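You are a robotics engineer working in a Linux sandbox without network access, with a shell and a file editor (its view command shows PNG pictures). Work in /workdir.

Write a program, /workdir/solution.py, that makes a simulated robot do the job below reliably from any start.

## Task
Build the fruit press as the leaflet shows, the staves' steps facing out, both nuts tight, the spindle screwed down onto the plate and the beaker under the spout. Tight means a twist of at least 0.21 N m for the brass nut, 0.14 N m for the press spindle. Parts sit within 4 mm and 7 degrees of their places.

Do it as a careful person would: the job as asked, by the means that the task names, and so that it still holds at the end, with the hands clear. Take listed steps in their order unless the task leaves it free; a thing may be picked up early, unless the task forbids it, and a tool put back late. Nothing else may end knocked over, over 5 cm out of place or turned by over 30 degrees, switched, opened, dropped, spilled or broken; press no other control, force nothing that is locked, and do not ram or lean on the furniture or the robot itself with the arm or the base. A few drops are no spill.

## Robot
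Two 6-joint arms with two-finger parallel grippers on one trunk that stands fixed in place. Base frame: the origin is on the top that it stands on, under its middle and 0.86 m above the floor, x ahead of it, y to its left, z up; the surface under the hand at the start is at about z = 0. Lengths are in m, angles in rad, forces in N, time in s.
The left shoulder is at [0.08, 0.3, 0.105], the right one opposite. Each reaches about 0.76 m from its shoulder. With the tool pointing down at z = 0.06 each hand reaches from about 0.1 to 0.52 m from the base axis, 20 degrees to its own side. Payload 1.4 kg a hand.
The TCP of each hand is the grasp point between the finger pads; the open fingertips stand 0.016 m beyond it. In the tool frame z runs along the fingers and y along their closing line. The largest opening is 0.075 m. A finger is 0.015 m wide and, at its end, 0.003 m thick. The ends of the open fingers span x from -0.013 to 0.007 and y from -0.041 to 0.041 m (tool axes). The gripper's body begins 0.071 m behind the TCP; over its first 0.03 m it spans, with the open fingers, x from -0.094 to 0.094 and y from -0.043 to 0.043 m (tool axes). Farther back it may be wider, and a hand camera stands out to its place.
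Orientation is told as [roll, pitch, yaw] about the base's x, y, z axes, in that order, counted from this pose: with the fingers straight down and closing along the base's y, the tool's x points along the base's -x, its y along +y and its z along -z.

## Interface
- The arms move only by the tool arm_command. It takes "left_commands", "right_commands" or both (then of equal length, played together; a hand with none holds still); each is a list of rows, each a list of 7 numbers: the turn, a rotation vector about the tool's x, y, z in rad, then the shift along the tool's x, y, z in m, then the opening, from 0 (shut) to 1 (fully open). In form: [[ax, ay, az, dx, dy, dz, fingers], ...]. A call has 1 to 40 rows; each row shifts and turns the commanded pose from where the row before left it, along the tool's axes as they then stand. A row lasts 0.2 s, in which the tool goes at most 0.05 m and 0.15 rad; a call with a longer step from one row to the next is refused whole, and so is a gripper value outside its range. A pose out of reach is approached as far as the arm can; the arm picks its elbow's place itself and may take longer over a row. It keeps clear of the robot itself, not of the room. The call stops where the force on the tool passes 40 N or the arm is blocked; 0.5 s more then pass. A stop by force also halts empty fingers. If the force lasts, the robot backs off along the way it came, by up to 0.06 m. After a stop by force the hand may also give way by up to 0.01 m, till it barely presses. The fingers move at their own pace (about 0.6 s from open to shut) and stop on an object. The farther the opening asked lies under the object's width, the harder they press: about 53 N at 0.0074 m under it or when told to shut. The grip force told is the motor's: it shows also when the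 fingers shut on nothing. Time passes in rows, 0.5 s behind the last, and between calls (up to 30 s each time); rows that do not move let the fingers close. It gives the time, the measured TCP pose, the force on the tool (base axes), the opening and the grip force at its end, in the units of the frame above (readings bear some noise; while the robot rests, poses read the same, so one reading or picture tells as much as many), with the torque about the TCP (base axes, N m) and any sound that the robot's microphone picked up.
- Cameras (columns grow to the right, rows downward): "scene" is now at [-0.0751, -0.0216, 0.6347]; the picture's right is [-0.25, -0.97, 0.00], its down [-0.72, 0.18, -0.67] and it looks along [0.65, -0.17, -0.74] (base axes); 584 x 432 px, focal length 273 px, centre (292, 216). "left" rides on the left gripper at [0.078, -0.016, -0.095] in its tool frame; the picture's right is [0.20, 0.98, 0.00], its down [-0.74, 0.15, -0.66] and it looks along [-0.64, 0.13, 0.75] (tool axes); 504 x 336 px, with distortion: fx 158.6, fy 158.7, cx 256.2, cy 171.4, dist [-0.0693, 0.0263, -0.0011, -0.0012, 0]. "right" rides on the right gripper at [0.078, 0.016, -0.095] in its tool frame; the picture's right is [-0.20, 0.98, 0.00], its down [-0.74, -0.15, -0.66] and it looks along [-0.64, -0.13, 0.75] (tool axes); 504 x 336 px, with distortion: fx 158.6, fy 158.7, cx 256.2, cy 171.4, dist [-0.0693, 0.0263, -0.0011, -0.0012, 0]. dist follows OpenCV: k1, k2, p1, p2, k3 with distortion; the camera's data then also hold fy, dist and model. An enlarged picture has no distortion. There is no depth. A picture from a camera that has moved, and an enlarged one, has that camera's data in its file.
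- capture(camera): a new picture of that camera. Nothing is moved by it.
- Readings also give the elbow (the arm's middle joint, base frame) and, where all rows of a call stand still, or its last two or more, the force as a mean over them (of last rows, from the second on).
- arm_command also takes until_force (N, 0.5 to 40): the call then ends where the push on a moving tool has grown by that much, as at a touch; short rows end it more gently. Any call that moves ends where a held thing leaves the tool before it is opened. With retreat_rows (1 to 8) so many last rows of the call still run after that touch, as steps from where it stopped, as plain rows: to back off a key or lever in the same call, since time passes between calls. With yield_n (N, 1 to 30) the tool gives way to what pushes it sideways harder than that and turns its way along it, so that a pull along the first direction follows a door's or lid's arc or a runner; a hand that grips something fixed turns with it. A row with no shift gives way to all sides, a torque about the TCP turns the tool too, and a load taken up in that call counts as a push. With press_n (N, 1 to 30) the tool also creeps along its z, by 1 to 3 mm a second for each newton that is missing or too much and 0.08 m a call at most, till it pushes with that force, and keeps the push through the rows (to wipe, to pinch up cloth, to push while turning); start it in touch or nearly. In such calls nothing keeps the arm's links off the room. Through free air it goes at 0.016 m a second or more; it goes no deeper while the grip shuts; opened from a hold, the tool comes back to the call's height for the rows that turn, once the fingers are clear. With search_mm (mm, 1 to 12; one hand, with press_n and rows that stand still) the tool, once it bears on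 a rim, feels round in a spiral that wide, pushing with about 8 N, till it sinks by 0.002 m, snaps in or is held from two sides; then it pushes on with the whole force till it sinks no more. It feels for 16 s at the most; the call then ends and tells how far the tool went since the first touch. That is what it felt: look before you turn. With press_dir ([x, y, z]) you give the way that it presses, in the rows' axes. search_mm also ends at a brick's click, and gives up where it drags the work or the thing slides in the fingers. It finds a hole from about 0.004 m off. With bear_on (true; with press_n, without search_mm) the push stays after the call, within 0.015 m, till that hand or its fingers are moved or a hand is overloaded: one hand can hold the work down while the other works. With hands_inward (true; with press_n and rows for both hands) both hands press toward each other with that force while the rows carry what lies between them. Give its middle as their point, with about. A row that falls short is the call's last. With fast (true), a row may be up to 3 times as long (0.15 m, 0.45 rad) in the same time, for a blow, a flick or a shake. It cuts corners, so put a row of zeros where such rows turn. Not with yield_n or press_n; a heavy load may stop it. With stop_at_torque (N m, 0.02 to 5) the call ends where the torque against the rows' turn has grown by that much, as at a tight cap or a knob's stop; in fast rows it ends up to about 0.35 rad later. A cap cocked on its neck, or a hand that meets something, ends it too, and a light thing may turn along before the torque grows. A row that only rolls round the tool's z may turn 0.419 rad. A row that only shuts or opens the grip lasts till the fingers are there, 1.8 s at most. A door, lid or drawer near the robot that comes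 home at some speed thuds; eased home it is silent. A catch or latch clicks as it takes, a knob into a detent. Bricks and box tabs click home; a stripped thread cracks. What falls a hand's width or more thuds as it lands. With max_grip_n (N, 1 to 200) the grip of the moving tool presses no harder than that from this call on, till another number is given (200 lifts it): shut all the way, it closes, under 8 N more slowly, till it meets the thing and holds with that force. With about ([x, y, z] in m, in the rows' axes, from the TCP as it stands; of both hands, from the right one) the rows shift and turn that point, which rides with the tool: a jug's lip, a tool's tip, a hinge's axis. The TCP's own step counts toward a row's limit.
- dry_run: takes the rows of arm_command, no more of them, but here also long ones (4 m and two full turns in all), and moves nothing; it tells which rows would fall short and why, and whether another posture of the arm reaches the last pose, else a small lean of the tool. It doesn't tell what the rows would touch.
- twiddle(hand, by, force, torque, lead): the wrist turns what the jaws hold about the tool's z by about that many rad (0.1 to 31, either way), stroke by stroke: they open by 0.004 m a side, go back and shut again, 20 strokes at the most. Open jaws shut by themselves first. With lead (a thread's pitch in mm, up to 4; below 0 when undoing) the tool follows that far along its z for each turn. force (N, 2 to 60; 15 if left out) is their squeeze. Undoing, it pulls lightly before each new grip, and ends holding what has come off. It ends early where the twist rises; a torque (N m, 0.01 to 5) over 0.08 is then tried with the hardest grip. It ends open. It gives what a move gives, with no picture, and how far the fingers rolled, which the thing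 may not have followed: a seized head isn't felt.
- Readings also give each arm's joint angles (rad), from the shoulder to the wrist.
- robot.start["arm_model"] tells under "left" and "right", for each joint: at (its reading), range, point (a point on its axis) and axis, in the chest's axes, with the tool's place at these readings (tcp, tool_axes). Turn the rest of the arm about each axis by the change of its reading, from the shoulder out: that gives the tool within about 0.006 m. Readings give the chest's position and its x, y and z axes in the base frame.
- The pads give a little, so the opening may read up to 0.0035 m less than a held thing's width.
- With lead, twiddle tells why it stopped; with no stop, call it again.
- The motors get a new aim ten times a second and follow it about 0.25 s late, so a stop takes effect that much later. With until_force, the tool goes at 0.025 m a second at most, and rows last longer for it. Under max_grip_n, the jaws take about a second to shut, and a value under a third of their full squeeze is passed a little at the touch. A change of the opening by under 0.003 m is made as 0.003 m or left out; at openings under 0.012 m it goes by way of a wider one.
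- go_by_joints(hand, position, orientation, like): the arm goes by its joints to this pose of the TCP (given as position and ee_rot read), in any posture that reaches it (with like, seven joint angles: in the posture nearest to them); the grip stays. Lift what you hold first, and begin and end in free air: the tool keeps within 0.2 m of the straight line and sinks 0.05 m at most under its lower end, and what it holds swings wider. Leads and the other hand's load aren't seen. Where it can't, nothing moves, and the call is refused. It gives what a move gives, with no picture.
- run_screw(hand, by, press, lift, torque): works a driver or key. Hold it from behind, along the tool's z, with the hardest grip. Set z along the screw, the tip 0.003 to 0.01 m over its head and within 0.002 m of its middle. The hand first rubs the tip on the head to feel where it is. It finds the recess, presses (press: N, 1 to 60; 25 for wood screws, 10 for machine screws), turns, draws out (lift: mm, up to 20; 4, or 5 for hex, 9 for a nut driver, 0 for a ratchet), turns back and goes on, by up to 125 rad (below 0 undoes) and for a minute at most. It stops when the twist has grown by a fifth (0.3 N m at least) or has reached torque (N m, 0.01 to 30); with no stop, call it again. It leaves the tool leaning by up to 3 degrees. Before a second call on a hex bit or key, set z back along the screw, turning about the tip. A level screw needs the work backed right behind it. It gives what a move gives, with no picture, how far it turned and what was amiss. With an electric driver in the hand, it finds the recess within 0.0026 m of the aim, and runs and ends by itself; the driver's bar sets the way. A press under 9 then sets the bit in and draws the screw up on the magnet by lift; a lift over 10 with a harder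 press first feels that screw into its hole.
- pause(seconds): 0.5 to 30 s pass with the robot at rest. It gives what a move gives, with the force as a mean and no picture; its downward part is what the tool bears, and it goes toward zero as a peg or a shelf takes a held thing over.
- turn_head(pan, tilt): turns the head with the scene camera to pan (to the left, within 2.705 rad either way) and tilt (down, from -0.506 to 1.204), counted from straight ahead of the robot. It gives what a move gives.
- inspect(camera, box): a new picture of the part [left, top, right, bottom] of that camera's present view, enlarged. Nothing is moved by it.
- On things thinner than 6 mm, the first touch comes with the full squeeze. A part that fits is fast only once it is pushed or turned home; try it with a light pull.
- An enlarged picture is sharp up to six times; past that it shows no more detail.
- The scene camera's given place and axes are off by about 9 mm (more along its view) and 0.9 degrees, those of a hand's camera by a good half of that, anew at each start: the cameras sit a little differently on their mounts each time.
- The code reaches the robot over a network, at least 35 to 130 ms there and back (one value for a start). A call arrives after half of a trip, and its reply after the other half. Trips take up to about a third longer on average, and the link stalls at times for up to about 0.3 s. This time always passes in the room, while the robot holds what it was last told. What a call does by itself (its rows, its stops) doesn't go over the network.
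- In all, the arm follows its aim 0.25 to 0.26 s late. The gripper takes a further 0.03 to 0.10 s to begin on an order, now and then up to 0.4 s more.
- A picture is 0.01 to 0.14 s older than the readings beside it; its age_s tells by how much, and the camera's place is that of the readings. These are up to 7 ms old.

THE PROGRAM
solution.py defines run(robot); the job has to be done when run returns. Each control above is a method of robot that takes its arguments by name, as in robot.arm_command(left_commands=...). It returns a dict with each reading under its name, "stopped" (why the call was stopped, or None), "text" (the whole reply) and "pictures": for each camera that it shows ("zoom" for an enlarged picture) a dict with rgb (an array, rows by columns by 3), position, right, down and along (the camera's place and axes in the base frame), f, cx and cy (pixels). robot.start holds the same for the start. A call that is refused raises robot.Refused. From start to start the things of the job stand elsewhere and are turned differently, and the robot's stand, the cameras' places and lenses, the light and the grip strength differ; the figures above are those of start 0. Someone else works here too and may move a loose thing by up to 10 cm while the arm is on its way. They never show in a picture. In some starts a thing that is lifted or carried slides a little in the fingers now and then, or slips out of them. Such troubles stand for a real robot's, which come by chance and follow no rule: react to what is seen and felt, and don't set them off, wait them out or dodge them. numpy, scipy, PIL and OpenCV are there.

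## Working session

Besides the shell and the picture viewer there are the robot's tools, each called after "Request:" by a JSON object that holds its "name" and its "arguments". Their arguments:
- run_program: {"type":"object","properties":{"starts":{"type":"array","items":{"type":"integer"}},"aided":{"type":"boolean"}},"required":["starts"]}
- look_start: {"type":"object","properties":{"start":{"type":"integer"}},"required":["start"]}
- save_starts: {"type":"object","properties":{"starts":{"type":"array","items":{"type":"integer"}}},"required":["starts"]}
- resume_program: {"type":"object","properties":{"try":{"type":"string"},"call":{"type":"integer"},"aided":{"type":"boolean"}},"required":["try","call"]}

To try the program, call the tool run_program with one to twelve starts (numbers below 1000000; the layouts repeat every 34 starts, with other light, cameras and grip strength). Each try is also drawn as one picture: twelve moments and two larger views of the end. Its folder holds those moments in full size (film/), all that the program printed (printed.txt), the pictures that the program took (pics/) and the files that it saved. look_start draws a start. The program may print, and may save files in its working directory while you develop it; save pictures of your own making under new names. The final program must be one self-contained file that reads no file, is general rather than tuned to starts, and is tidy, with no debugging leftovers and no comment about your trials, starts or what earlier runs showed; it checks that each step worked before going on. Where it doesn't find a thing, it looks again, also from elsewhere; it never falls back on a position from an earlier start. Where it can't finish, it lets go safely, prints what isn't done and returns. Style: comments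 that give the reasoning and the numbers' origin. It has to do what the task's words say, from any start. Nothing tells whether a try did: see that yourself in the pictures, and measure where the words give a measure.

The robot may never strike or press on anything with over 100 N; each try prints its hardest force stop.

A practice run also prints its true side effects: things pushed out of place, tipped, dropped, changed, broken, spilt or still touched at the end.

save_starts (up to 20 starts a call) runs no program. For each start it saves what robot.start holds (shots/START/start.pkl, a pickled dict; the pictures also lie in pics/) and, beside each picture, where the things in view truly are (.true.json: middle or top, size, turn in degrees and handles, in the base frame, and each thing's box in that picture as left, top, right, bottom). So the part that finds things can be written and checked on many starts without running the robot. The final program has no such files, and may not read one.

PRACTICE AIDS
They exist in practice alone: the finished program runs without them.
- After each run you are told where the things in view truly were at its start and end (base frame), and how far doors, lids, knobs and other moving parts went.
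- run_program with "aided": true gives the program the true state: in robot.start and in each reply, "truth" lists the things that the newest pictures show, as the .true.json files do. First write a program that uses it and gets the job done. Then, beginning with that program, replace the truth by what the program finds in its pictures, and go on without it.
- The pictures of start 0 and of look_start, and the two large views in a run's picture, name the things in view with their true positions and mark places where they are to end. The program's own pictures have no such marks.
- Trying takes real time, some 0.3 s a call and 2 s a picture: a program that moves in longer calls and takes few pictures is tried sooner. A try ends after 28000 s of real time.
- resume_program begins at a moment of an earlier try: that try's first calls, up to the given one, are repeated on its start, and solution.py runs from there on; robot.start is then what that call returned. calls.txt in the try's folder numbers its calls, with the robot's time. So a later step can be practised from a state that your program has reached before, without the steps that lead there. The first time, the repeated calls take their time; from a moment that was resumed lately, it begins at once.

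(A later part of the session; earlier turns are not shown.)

Request:
{"name": "run_program", "arguments": {"starts": [37,12,15,17,19,36,20,21,7,8]}}

```text
start 37: the program ran to its end; ended at 1145 s after 1073 calls; force stops 0; side effects: none; picture: runs/018_start37/film.png
truly, at the start (base frame, m): press stand middle [0.339, -0.06, 0.11], turned -95.0 degrees; oak stave middle [0.416, 0.311, 0.052], turned -95.0 degrees; oak stave middle [0.412, 0.259, 0.052], turned -95.0 degrees; oak stave middle [0.407, 0.207, 0.052], turned -95.0 degrees; oak stave middle [0.403, 0.156, 0.052], turned -95.0 degrees; oak stave middle [0.399, 0.104, 0.052], turned -95.0 degrees; oak stave middle [0.483, 0.306, 0.052], turned -95.0 degrees; oak stave middle [0.478, 0.254, 0.052], turned -95.0 degrees; oak stave middle [0.474, 0.202, 0.052], turned -95.0 degrees; oak stave middle [0.47, 0.15, 0.052], turned -95.0 degrees; oak stave middle [0.465, 0.098, 0.052], turned -95.0 degrees; steel hoop middle [0.298, 0.257, 0.027], turned -95.0 degrees; mash sieve middle [0.339, -0.252, 0.053], turned -95.0 degrees; press plate middle [0.168, -0.241, 0.027], turned 154.0 degrees; press beam middle [0.429, -0.34, 0.034], turned -95.0 degrees; juice beaker middle [0.177, 0.114, 0.022], turned -19.0 degrees
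truly, at the end (base frame, m): press stand middle [0.339, -0.06, 0.11], turned -95.0 degrees; oak stave middle [0.426, -0.037, 0.115], turned 122.0 degrees; oak stave middle [0.37, -0.014, 0.115], turned -166.0 degrees; oak stave middle [0.402, -0.016, 0.115], turned 157.0 degrees; oak stave middle [0.339, -0.089, 0.115], turned -59.0 degrees; oak stave middle [0.362, -0.11, 0.115], turned -23.0 degrees; oak stave middle [0.394, -0.113, 0.115], turned 11.0 degrees; oak stave middle [0.421, -0.097, 0.115], turned 49.0 degrees; oak stave middle [0.433, -0.068, 0.115], turned 85.0 degrees; oak stave middle [0.344, -0.03, 0.115], turned -130.0 degrees; oak stave middle [0.332, -0.06, 0.115], turned -95.0 degrees; steel hoop middle [0.384, -0.064, 0.144], turned 175.0 degrees; mash sieve middle [0.383, -0.061, 0.132], turned -19.0 degrees; press plate middle [0.384, -0.06, 0.17], turned 151.0 degrees; press beam middle [0.483, -0.331, 0.014], turned -96.0 degrees; juice beaker middle [0.177, 0.114, 0.022], turned -19.0 degrees
D3 D3 D3 3 3 3 3 3 D3 3 ho!F5 si3 plFD3 Gave up: no grip takes the beam to its place. Not done: beam, nuts, spindle, beaker, last look.

start 12: the program ran to its end; ended at 2130 s after 1702 calls; force stops 0; side effects: none; picture: runs/018_start12/film.png
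truly, at the start (base frame, m): press stand middle [0.337, 0.137, 0.11], turned -98.0 degrees; oak stave middle [0.437, 0.5, 0.052], turned -99.0 degrees; oak stave middle [0.429, 0.448, 0.052], turned -99.0 degrees; oak stave middle [0.421, 0.397, 0.052], turned -99.0 degrees; oak stave middle [0.414, 0.345, 0.052], turned -99.0 degrees; oak stave middle [0.406, 0.294, 0.052], turned -99.0 degrees; oak stave middle [0.503, 0.49, 0.052], turned -99.0 degrees; oak stave middle [0.496, 0.438, 0.052], turned -99.0 degrees; oak stave middle [0.488, 0.387, 0.052], turned -99.0 degrees; oak stave middle [0.48, 0.335, 0.052], turned -99.0 degrees; oak stave middle [0.472, 0.284, 0.052], turned -99.0 degrees; steel hoop middle [0.316, 0.453, 0.027], turned -99.0 degrees; mash sieve middle [0.326, -0.055, 0.053], turned -98.0 degrees; press plate middle [0.132, 0.019, 0.017], turned 158.0 degrees; press beam middle [0.411, -0.148, 0.034], turned -98.0 degrees; juice beaker middle [0.173, 0.292, 0.022], turned 121.0 degrees
truly, at the end (base frame, m): press stand middle [0.338, 0.137, 0.11], turned -98.0 degrees; oak stave middle [0.425, 0.155, 0.115], turned 118.0 degrees; oak stave middle [0.371, 0.182, 0.115], turned -170.0 degrees; oak stave middle [0.357, 0.086, 0.115], turned -27.0 degrees; oak stave middle [0.43, 0.124, 0.115], turned 81.0 degrees; oak stave middle [0.388, 0.081, 0.115], turned 10.0 degrees; oak stave middle [0.33, 0.138, 0.115], turned -98.0 degrees; oak stave middle [0.344, 0.167, 0.115], turned -134.0 degrees; oak stave middle [0.335, 0.107, 0.115], turned -62.0 degrees; oak stave middle [0.417, 0.096, 0.115], turned 45.0 degrees; steel hoop middle [0.381, 0.131, 0.144], turned 172.0 degrees; mash sieve middle [0.381, 0.131, 0.132], turned -38.0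 degrees; press plate middle [0.382, 0.131, 0.17], turned -94.0 degrees; press beam middle [0.381, 0.132, 0.203], turned -98.0 degrees; juice beaker middle [0.276, 0.145, 0.04], turned 142.0 degrees; brass nut middle [0.367, 0.039, 0.216], turned -110.0 degrees
D3 D3 D5 3 5 D5 3 D3 D3 D3 ho4 si3 pl3 be5 nu6 T22.7:0.56 nu!FD11 T45.8:0.53 sp6 T20.2:0.55 beD2 The press is built.

start 15: the program ran to its end; ended at 1723 s after 1368 calls; force stops 0; side effects: none; picture: runs/018_start15/film.png
truly, at the start (base frame, m): press stand middle [0.328, 0.01, 0.11], turned -82.0 degrees; oak stave middle [0.312, 0.381, 0.052], turned -83.0 degrees; oak stave middle [0.318, 0.33, 0.052], turned -83.0 degrees; oak stave middle [0.324, 0.278, 0.052], turned -83.0 degrees; oak stave middle [0.33, 0.226, 0.052], turned -83.0 degrees; oak stave middle [0.336, 0.175, 0.052], turned -83.0 degrees; oak stave middle [0.378, 0.389, 0.052], turned -83.0 degrees; oak stave middle [0.384, 0.337, 0.052], turned -83.0 degrees; oak stave middle [0.39, 0.286, 0.052], turned -83.0 degrees; oak stave middle [0.396, 0.234, 0.052], turned -83.0 degrees; oak stave middle [0.402, 0.183, 0.052], turned -83.0 degrees; steel hoop middle [0.207, 0.305, 0.027], turned -83.0 degrees; mash sieve middle [0.331, -0.167, 0.053], turned 111.0 degrees; press plate middle [0.185, -0.195, 0.024], turned 122.0 degrees; press beam middle [0.477, -0.244, 0.034], turned -82.0 degrees; juice beaker middle [0.112, 0.126, 0.022], turned 122.0 degrees
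truly, at the end (base frame, m): press stand middle [0.328, 0.01, 0.11], turned -82.0 degrees; oak stave middle [0.421, 0.022, 0.115], turned 98.0 degrees; oak stave middle [0.379, 0.066, 0.115], turned 170.0 degrees; oak stave middle [0.348, 0.062, 0.115], turned -154.0 degrees; oak stave middle [0.361, -0.035, 0.115], turned -10.0 degrees; oak stave middle [0.415, -0.009, 0.115], turned 61.0 degrees; oak stave middle [0.407, 0.051, 0.115], turned 134.0 degrees; oak stave middle [0.319, 0.008, 0.115], turned -81.0 degrees; oak stave middle [0.325, 0.04, 0.115], turned -118.0 degrees; oak stave middle [0.333, -0.02, 0.115], turned -46.0 degrees; oak stave middle [0.393, -0.03, 0.115], turned 26.0 degrees; steel hoop middle [0.37, 0.016, 0.144], turned 8.0 degrees; mash sieve middle [0.371, 0.016, 0.132], turned 94.0 degrees; press plate middle [0.371, 0.017, 0.17], turned 64.0 degrees; press beam middle [0.369, 0.015, 0.203], turned -82.0 degrees; juice beaker middle [0.266, 0.002, 0.04], turned 39.0 degrees
FD3 3 D3 3 3 3 3 3 D5 3 ho4 si3 pl3 be5 nuF6 T26.2:0.49 FAIL no grip takes the nut to its place
spF6 T19.1:0.53 be2 The press is built.

start 17: the program ran to its end; ended at 2081 s after 1638 calls; force stops 0; side effects: none; picture: runs/018_start17/film.png
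truly, at the start (base frame, m): press stand middle [0.359, 0.121, 0.11], turned -100.0 degrees; oak stave middle [0.451, 0.484, 0.052], turned -99.0 degrees; oak stave middle [0.444, 0.433, 0.052], turned -99.0 degrees; oak stave middle [0.436, 0.381, 0.052], turned -99.0 degrees; oak stave middle [0.428, 0.33, 0.052], turned -99.0 degrees; oak stave middle [0.421, 0.278, 0.052], turned -99.0 degrees; oak stave middle [0.518, 0.474, 0.052], turned -99.0 degrees; oak stave middle [0.51, 0.423, 0.052], turned -99.0 degrees; oak stave middle [0.502, 0.371, 0.052], turned -99.0 degrees; oak stave middle [0.495, 0.32, 0.052], turned -99.0 degrees; oak stave middle [0.487, 0.268, 0.052], turned -99.0 degrees; steel hoop middle [0.33, 0.437, 0.027], turned -99.0 degrees; mash sieve middle [0.337, -0.073, 0.053], turned -99.0 degrees; press plate middle [0.147, -0.047, 0.023], turned 49.0 degrees; press beam middle [0.421, -0.167, 0.034], turned -99.0 degrees; juice beaker middle [0.177, 0.278, 0.022], turned -164.0 degrees
truly, at the end (base frame, m): press stand middle [0.359, 0.12, 0.11], turned -100.0 degrees; oak stave middle [0.451, 0.104, 0.115], turned 80.0 degrees; oak stave middle [0.425, 0.157, 0.115], turned 152.0 degrees; oak stave middle [0.377, 0.068, 0.115], turned -30.0 degrees; oak stave middle [0.436, 0.076, 0.115], turned 43.0 degrees; oak stave middle [0.408, 0.062, 0.115], turned 7.0 degrees; oak stave middle [0.394, 0.163, 0.115], turned -172.0 degrees; oak stave middle [0.366, 0.15, 0.115], turned -136.0 degrees; oak stave middle [0.351, 0.122, 0.115], turned -99.0 degrees; oak stave middle [0.355, 0.091, 0.115], turned -65.0 degrees; steel hoop middle [0.402, 0.113, 0.144], turned 171.0 degrees; mash sieve middle [0.401, 0.112, 0.132], turned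 -40.0 degrees; press plate middle [0.401, 0.112, 0.17], turned 164.0 degrees; press beam middle [0.402, 0.113, 0.203], turned -100.0 degrees; juice beaker middle [0.296, 0.131, 0.04], turned -134.0 degrees; brass nut middle [0.384, 0.021, 0.216], turned -43.0 degrees
D3 3 D3 7 3 3 3 3 3 D5 ho3 si3 pl3 beF5 nu!F6 T37.0:0.49 nuD11 T30.9:0.51 spD6 T11.5:0.50 beD2 The press is built.

start 19: the program ran to its end; ended at 2043 s after 1626 calls; force stops 0; side effects: none; picture: runs/018_start19/film.png
truly, at the start (base frame, m): press stand middle [0.356, 0.009, 0.11], turned -83.0 degrees; oak stave middle [0.344, 0.385, 0.052], turned -81.0 degrees; oak stave middle [0.352, 0.334, 0.052], turned -81.0 degrees; oak stave middle [0.36, 0.282, 0.052], turned -81.0 degrees; oak stave middle [0.368, 0.231, 0.052], turned -81.0 degrees; oak stave middle [0.376, 0.18, 0.052], turned -81.0 degrees; oak stave middle [0.41, 0.396, 0.052], turned -81.0 degrees; oak stave middle [0.418, 0.344, 0.052], turned -81.0 degrees; oak stave middle [0.426, 0.293, 0.052], turned -81.0 degrees; oak stave middle [0.434, 0.241, 0.052], turned -81.0 degrees; oak stave middle [0.442, 0.19, 0.052], turned -81.0 degrees; steel hoop middle [0.242, 0.304, 0.027], turned -81.0 degrees; mash sieve middle [0.402, -0.181, 0.053], turned -81.0 degrees; press plate middle [0.292, -0.181, 0.029], turned 86.0 degrees; press beam middle [0.51, -0.245, 0.034], turned -81.0 degrees; juice beaker middle [0.144, 0.202, 0.022], turned 172.0 degrees
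truly, at the end (base frame, m): press stand middle [0.357, 0.009, 0.11], turned -83.0 degrees; oak stave middle [0.449, 0.019, 0.115], turned 97.0 degrees; oak stave middle [0.437, 0.048, 0.115], turned 132.0 degrees; oak stave middle [0.377, 0.06, 0.115], turned -156.0 degrees; oak stave middle [0.362, -0.021, 0.115], turned -47.0 degrees; oak stave middle [0.389, -0.037, 0.115], turned -12.0 degrees; oak stave middle [0.42, -0.033, 0.115], turned 25.0 degrees; oak stave middle [0.443, -0.012, 0.115], turned 60.0 degrees; oak stave middle [0.409, 0.064, 0.115], turned 169.0 degrees; oak stave middle [0.354, 0.039, 0.115], turned -120.0 degrees; oak stave middle [0.348, 0.007, 0.115], turned -83.0 degrees; steel hoop middle [0.398, 0.014, 0.144], turned 7.0 degrees; mash sieve middle [0.399, 0.014, 0.132], turned -88.0 degrees; press plate middle [0.399, 0.014, 0.17], turned 62.0 degrees; press beam middle [0.399, 0.014, 0.203], turned -83.0 degrees; juice beaker middle [0.294, 0.003, 0.04], turned 105.0 degrees
D5 3 D3 5 D3 5 D3 3 D3 3 ho5 si3 plF3 be5 nu6 T21.4:0.57 nuD6 T49.4:0.53 spDF6 T7.1:0.38 be2 The press is built.

start 36: the program ran to its end; ended at 2054 s after 1637 calls; force stops 0; side effects: none; picture: runs/018_start36/film.png
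truly, at the start (base frame, m): press stand middle [0.297, -0.133, 0.11], turned -90.0 degrees; oak stave middle [0.377, 0.244, 0.052], turned -92.0 degrees; oak stave middle [0.374, 0.192, 0.052], turned -92.0 degrees; oak stave middle [0.372, 0.14, 0.052], turned -92.0 degrees; oak stave middle [0.37, 0.088, 0.052], turned -92.0 degrees; oak stave middle [0.368, 0.036, 0.052], turned -92.0 degrees; oak stave middle [0.443, 0.241, 0.052], turned -92.0 degrees; oak stave middle [0.441, 0.189, 0.052], turned -92.0 degrees; oak stave middle [0.439, 0.137, 0.052], turned -92.0 degrees; oak stave middle [0.437, 0.085, 0.052], turned -92.0 degrees; oak stave middle [0.435, 0.033, 0.052], turned -92.0 degrees; steel hoop middle [0.261, 0.185, 0.027], turned -92.0 degrees; mash sieve middle [0.322, -0.322, 0.053], turned -92.0 degrees; press plate middle [0.224, -0.351, 0.029], turned -2.0 degrees; press beam middle [0.416, -0.406, 0.034], turned -92.0 degrees; juice beaker middle [0.255, 0.05, 0.034], turned -92.0 degrees
truly, at the end (base frame, m): press stand middle [0.296, -0.133, 0.11], turned -90.0 degrees; oak stave middle [0.355, -0.182, 0.115], turned 17.0 degrees; oak stave middle [0.289, -0.134, 0.115], turned -90.0 degrees; oak stave middle [0.324, -0.085, 0.115], turned -161.0 degrees; oak stave middle [0.298, -0.163, 0.115], turned -54.0 degrees; oak stave middle [0.38, -0.104, 0.115], turned 125.0 degrees; oak stave middle [0.38, -0.164, 0.115], turned 54.0 degrees; oak stave middle [0.39, -0.134, 0.115], turned 90.0 degrees; oak stave middle [0.298, -0.103, 0.115], turned -126.0 degrees; oak stave middle [0.355, -0.085, 0.115], turned 162.0 degrees; oak stave middle [0.323, -0.182, 0.115], turned -19.0 degrees; steel hoop middle [0.341, -0.133, 0.144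], turned 179.0 degrees; mash sieve middle [0.34, -0.133, 0.132], turned -51.0 degrees; press plate middle [0.34, -0.132, 0.17], turned 102.0 degrees; press beam middle [0.339, -0.133, 0.203], turned 90.0 degrees; juice beaker middle [0.233, -0.132, 0.04], turned -161.0 degrees
D3 D7 D3 D5 5 D3 3 3 5 3 ho3 si3 pl3 be5 nu11 T47.9:0.58 nuD6 T14.9:0.49 spD6 T13.2:0.71 be2 The press is built.

start 20: the program ran to its end; ended at 2198 s after 1831 calls; force stops 0; side effects: none; picture: runs/018_start20/film.png
truly, at the start (base frame, m): press stand middle [0.346, 0.056, 0.11], turned -97.0 degrees; oak stave middle [0.461, 0.417, 0.052], turned -99.0 degrees; oak stave middle [0.454, 0.366, 0.052], turned -99.0 degrees; oak stave middle [0.446, 0.314, 0.052], turned -99.0 degrees; oak stave middle [0.438, 0.263, 0.052], turned -99.0 degrees; oak stave middle [0.431, 0.211, 0.052], turned -99.0 degrees; oak stave middle [0.52, 0.356, 0.052], turned -99.0 degrees; oak stave middle [0.512, 0.304, 0.052], turned -99.0 degrees; oak stave middle [0.505, 0.253, 0.052], turned -99.0 degrees; oak stave middle [0.497, 0.201, 0.052], turned -99.0 degrees; steel hoop middle [0.34, 0.37, 0.027], turned -99.0 degrees; mash sieve middle [0.324, -0.188, 0.053], turned -112.0 degrees; press plate middle [0.202, -0.143, 0.029], turned -171.0 degrees; press beam middle [0.432, -0.234, 0.034], turned -99.0 degrees; juice beaker middle [0.32, 0.237, 0.034], turned -99.0 degrees; brass nut middle [0.182, -0.229, 0.019], turned -53.0 degrees
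truly, at the end (base frame, m): press stand middle [0.346, 0.056, 0.11], turned -97.0 degrees; oak stave middle [0.433, 0.075, 0.115], turned 119.0 degrees; oak stave middle [0.379, 0.101, 0.115], turned -169.0 degrees; oak stave middle [0.339, 0.056, 0.115], turned -96.0 degrees; oak stave middle [0.399, 0.0, 0.115], turned 12.0 degrees; oak stave middle [0.344, 0.026, 0.115], turned -61.0 degrees; oak stave middle [0.351, 0.085, 0.115], turned -133.0 degrees; oak stave middle [0.367, 0.004, 0.115], turned -25.0 degrees; oak stave middle [0.439, 0.045, 0.115], turned 83.0 degrees; oak stave middle [0.426, 0.016, 0.115], turned 47.0 degrees; steel hoop middle [0.39, 0.051, 0.145], turned 174.0 degrees; mash sieve middle [0.389, 0.052, 0.132], turned -110.0 degrees; press plate middle [0.39, 0.053, 0.17], turned 149.0 degrees; press beam middle [0.389, 0.052, 0.203], turned -97.0 degrees; juice beaker middle [0.284, 0.062, 0.04], turned -78.0 degrees; brass nut middle [0.377, -0.042, 0.216], turned 42.0 degrees
D5 D3 D3 3 !F5 D3 3 D13 D3 D3 ho3 si3 pl3 be5 nu6 T41.1:0.45 nuD11 T43.8:0.53 spD!F6 T13.7:0.73 be!F2 The press is built.

start 21: the program ran to its end; ended at 2060 s after 1558 calls; force stops 0; side effects: none; picture: runs/018_start21/film.png
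truly, at the start (base frame, m): press stand middle [0.329, 0.167, 0.11], turned -92.0 degrees; oak stave middle [0.386, 0.542, 0.052], turned -92.0 degrees; oak stave middle [0.385, 0.49, 0.052], turned -92.0 degrees; oak stave middle [0.383, 0.438, 0.052], turned -92.0 degrees; oak stave middle [0.381, 0.386, 0.052], turned -92.0 degrees; oak stave middle [0.38, 0.334, 0.052], turned -92.0 degrees; oak stave middle [0.453, 0.54, 0.052], turned -92.0 degrees; oak stave middle [0.452, 0.488, 0.052], turned -92.0 degrees; oak stave middle [0.45, 0.436, 0.052], turned -92.0 degrees; oak stave middle [0.448, 0.384, 0.052], turned -92.0 degrees; oak stave middle [0.447, 0.332, 0.052], turned -92.0 degrees; steel hoop middle [0.271, 0.481, 0.027], turned -92.0 degrees; mash sieve middle [0.339, -0.025, 0.053], turned -92.0 degrees; press plate middle [0.134, -0.031, 0.017], turned 133.0 degrees; press beam middle [0.434, -0.108, 0.034], turned -92.0 degrees; juice beaker middle [0.267, 0.346, 0.034], turned -92.0 degrees
truly, at the end (base frame, m): press stand middle [0.329, 0.167, 0.11], turned -92.0 degrees; oak stave middle [0.413, 0.195, 0.115], turned 124.0 degrees; oak stave middle [0.388, 0.214, 0.115], turned 160.0 degrees; oak stave middle [0.422, 0.165, 0.115], turned 89.0 degrees; oak stave middle [0.354, 0.118, 0.115], turned -19.0 degrees; oak stave middle [0.411, 0.135, 0.115], turned 52.0 degrees; oak stave middle [0.386, 0.117, 0.115], turned 17.0 degrees; oak stave middle [0.357, 0.215, 0.115], turned -164.0 degrees; oak stave middle [0.32, 0.168, 0.115], turned -92.0 degrees; oak stave middle [0.331, 0.197, 0.115], turned -128.0 degrees; oak stave middle [0.329, 0.137, 0.115], turned -57.0 degrees; steel hoop middle [0.372, 0.166, 0.144], turned 177.0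 degrees; mash sieve middle [0.372, 0.165, 0.132], turned -28.0 degrees; press plate middle [0.372, 0.165, 0.17], turned -107.0 degrees; press beam middle [0.372, 0.166, 0.203], turned -92.0 degrees; juice beaker middle [0.264, 0.168, 0.04], turned -37.0 degrees
D5 3 D5 F3 3 D3 3 D3 D3 D3 ho5 si3 pl3 be5 nu6 T13.7:0.51 nuD!F6 T22.9:0.90 sp6 T15.5:0.55 be2 The press is built.

start 7: the program ran to its end; ended at 2087 s after 1552 calls; force stops 0; side effects: none; picture: runs/018_start7/film.png
truly, at the start (base frame, m): press stand middle [0.311, -0.107, 0.11], turned -90.0 degrees; oak stave middle [0.344, 0.264, 0.052], turned -90.0 degrees; oak stave middle [0.344, 0.212, 0.052], turned -90.0 degrees; oak stave middle [0.344, 0.16, 0.052], turned -90.0 degrees; oak stave middle [0.343, 0.108, 0.052], turned -90.0 degrees; oak stave middle [0.343, 0.056, 0.052], turned -90.0 degrees; oak stave middle [0.411, 0.263, 0.052], turned -90.0 degrees; oak stave middle [0.411, 0.211, 0.052], turned -90.0 degrees; oak stave middle [0.411, 0.159, 0.052], turned -90.0 degrees; oak stave middle [0.41, 0.107, 0.052], turned -90.0 degrees; oak stave middle [0.41, 0.055, 0.052], turned -90.0 degrees; steel hoop middle [0.231, 0.2, 0.027], turned -90.0 degrees; mash sieve middle [0.311, -0.304, 0.053], turned -90.0 degrees; press plate middle [0.172, -0.348, 0.029], turned -137.0 degrees; press beam middle [0.408, -0.385, 0.034], turned -90.0 degrees; juice beaker middle [0.113, 0.073, 0.022], turned -89.0 degrees
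truly, at the end (base frame, m): press stand middle [0.311, -0.107, 0.11], turned -91.0 degrees; oak stave middle [0.395, -0.078, 0.115], turned 125.0 degrees; oak stave middle [0.303, -0.107, 0.115], turned -89.0 degrees; oak stave middle [0.313, -0.076, 0.115], turned -127.0 degrees; oak stave middle [0.313, -0.137, 0.115], turned -55.0 degrees; oak stave middle [0.395, -0.138, 0.115], turned 54.0 degrees; oak stave middle [0.405, -0.108, 0.115], turned 89.0 degrees; oak stave middle [0.369, -0.156, 0.115], turned 17.0 degrees; oak stave middle [0.37, -0.059, 0.115], turned 162.0 degrees; oak stave middle [0.338, -0.058, 0.115], turned -162.0 degrees; oak stave middle [0.338, -0.155, 0.115], turned -19.0 degrees; steel hoop middle [0.354, -0.107, 0.144], turned 180.0 degrees; mash sieve middle [0.354, -0.107, 0.132], turned -16.0 degrees; press plate middle [0.354, -0.107, 0.17], turned -179.0 degrees; press beam middle [0.354, -0.106, 0.203], turned 89.0 degrees; juice beaker middle [0.248, -0.105, 0.04], turned 136.0 degrees
D3 D3 D3 D3 3 D5 3 3 3 3 ho3 si3 plF3 be5 nu11 T36.6:0.51 nuD6 T49.7:0.62 spD6 T14.4:0.88 be2 The press is built.

start 8: the program ran to its end; ended at 2051 s after 1551 calls; force stops 0; side effects: none; picture: runs/018_start8/film.png
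truly, at the start (base frame, m): press stand middle [0.319, -0.025, 0.11], turned -85.0 degrees; oak stave middle [0.331, 0.354, 0.052], turned -85.0 degrees; oak stave middle [0.335, 0.302, 0.052], turned -85.0 degrees; oak stave middle [0.34, 0.25, 0.052], turned -85.0 degrees; oak stave middle [0.345, 0.198, 0.052], turned -85.0 degrees; oak stave middle [0.349, 0.146, 0.052], turned -85.0 degrees; oak stave middle [0.398, 0.36, 0.052], turned -85.0 degrees; oak stave middle [0.402, 0.308, 0.052], turned -85.0 degrees; oak stave middle [0.407, 0.256, 0.052], turned -85.0 degrees; oak stave middle [0.411, 0.204, 0.052], turned -85.0 degrees; oak stave middle [0.416, 0.152, 0.052], turned -85.0 degrees; steel hoop middle [0.224, 0.28, 0.027], turned -85.0 degrees; mash sieve middle [0.359, -0.238, 0.053], turned 44.0 degrees; press plate middle [0.219, -0.217, 0.029], turned 7.0 degrees; press beam middle [0.455, -0.286, 0.034], turned -85.0 degrees; juice beaker middle [0.14, 0.116, 0.028], turned 16.0 degrees
truly, at the end (base frame, m): press stand middle [0.319, -0.025, 0.11], turned -85.0 degrees; oak stave middle [0.412, -0.017, 0.115], turned 96.0 degrees; oak stave middle [0.342, 0.026, 0.115], turned -157.0 degrees; oak stave middle [0.373, 0.029, 0.115], turned 166.0 degrees; oak stave middle [0.35, -0.071, 0.115], turned -14.0 degrees; oak stave middle [0.405, -0.047, 0.115], turned 59.0 degrees; oak stave middle [0.4, 0.012, 0.115], turned 131.0 degrees; oak stave middle [0.318, 0.006, 0.115], turned -120.0 degrees; oak stave middle [0.311, -0.025, 0.115], turned -85.0 degrees; oak stave middle [0.324, -0.055, 0.115], turned -49.0 degrees; oak stave middle [0.382, -0.068, 0.115], turned 23.0 degrees; steel hoop middle [0.361, -0.021, 0.144], turned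 5.0 degrees; mash sieve middle [0.361, -0.021, 0.132], turned 50.0 degrees; press plate middle [0.362, -0.021, 0.17], turned -17.0 degrees; press beam middle [0.362, -0.021, 0.203], turned 94.0 degrees; juice beaker middle [0.254, -0.032, 0.04], turned 149.0 degrees
D3 3 D3 3 3 3 3 5 D7 3 ho5 si3 pl3 be7 nu6 T27.6:0.53 nuD6 T48.6:0.52 spF6 T14.3:0.60 be2 The press is built.
```

```bash
cd /workdir && cp -r src /tmp/src_018; ls runs/018_start37 | head -30; grep -n "PLAN\|TROUBLE\|MISSING\|SEARCH" runs/018_start37/log.txt | tail -12 | cut -c1-250; echo; grep -n "PLAN\|TROUBLE\|MISSING\|SEARCH" runs/018_start15/log.txt | tail -14 | cut -c1-250
```

```text
calls.txt
film
film.png
log.txt
look_0022.pkl
look_0023.pkl
look_0026.pkl
look_0029.pkl
look_0030.pkl
look_0033.pkl
look_0036.pkl
look_0039.pkl
look_0040.pkl
look_0043.pkl
look_0044.pkl
look_0050.pkl
look_0051.pkl
look_0054.pkl
look_0055.pkl
look_0058.pkl
look_0061.pkl
look_0064.pkl
look_0065.pkl
look_0068.pkl
look_0069.pkl
look_0072.pkl
look_0073.pkl
look_0082.pkl
look_0089.pkl
look_0098.pkl
1177:1008 1048/1456/102 SEARCH beam 2 0.55 [412.1 214.6  42.8] lean 97
1181:1011 1056/1461/103 TROUBLE no grip takes the beam to its place
1186:1018 1066/1471/104 SEARCH beam 2 0.55 [383.8 224.5  26.7] lean 94
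1190:1021 1072/1476/105 TROUBLE no grip takes the beam to its place
1195:1028 1080/1485/106 SEARCH beam 2 0.56 [384.3 217.2  25.6] lean 93
1199:1031 1086/1490/107 TROUBLE no grip takes the beam to its place
1204:1038 1098/1502/108 SEARCH beam 2 0.46 [420.2 209.6  24.1] lean 1
1208:1041 1104/1507/108 PLAN beam 13 left score 0.36 home w 24 tilt 45 [ 0.   0.  26.5]
1211:1045 1109/1513/109 look sl MISSING beam 0.36/644 |  [ 0. -0. -0.  0.  0. -0.]
1231:1057 1118/1521/109 TROUBLE the fingers missed the beam
1241:1067 1130/1533/111 SEARCH beam 2 0.58 [384.6 211.   25.5] lean 93
1245:1070 1136/1540/111 TROUBLE no grip takes the beam to its place

1323:1130 1285/1971/138 SEARCH nut 2 0.62 [ 204.8 -336.2    1.3] lean 4
1327:1133 1290/1986/149 TROUBLE no grip takes the nut to its place
1332:1140 1309/2000/150 SEARCH nut 2 0.63 [ 205.  -336.6    0.7] lean 4
1336:1143 1313/2014/160 TROUBLE no grip takes the nut to its place
1341:1150 1331/2027/161 SEARCH nut 2 0.61 [ 205.  -336.9    0.9] lean 4
1345:1153 1336/2042/173 TROUBLE no grip takes the nut to its place
1350:1160 1355/2055/173 SEARCH nut 2 0.62 [ 204.9 -336.4    0.9] lean 4
1354:1163 1361/2070/183 TROUBLE no grip takes the nut to its place
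1359:1170 1379/2081/184 SEARCH nut 2 0.58 [ 204.7 -336.2    1. ] lean 5
1363:1173 1384/2085/184 PLAN spindle 15 right score 0.64 home w 50 tilt 70 [ 0.  0. 83.]
1377:1185 1396/2097/185 PLAN spindle 15 right score 0.75 home w 47 tilt 70 [ 0.8  0.1 82.8]
1502:1300 1657/2550/191 TROUBLE the left arm was stopped: stopped in row 9 (left hand): the torque grew by the amount asked; the commanded pose is now the measured one
1555:1331 1681/2603/193 PLAN beaker 14 right score 0.58 home w 54 tilt 40 [-0.  0. 32.]
1571:1343 1698/2616/193 PLAN beaker 14 right score 0.80 home w 52 tilt 39 [-0.1 -0.6 30.4]
```

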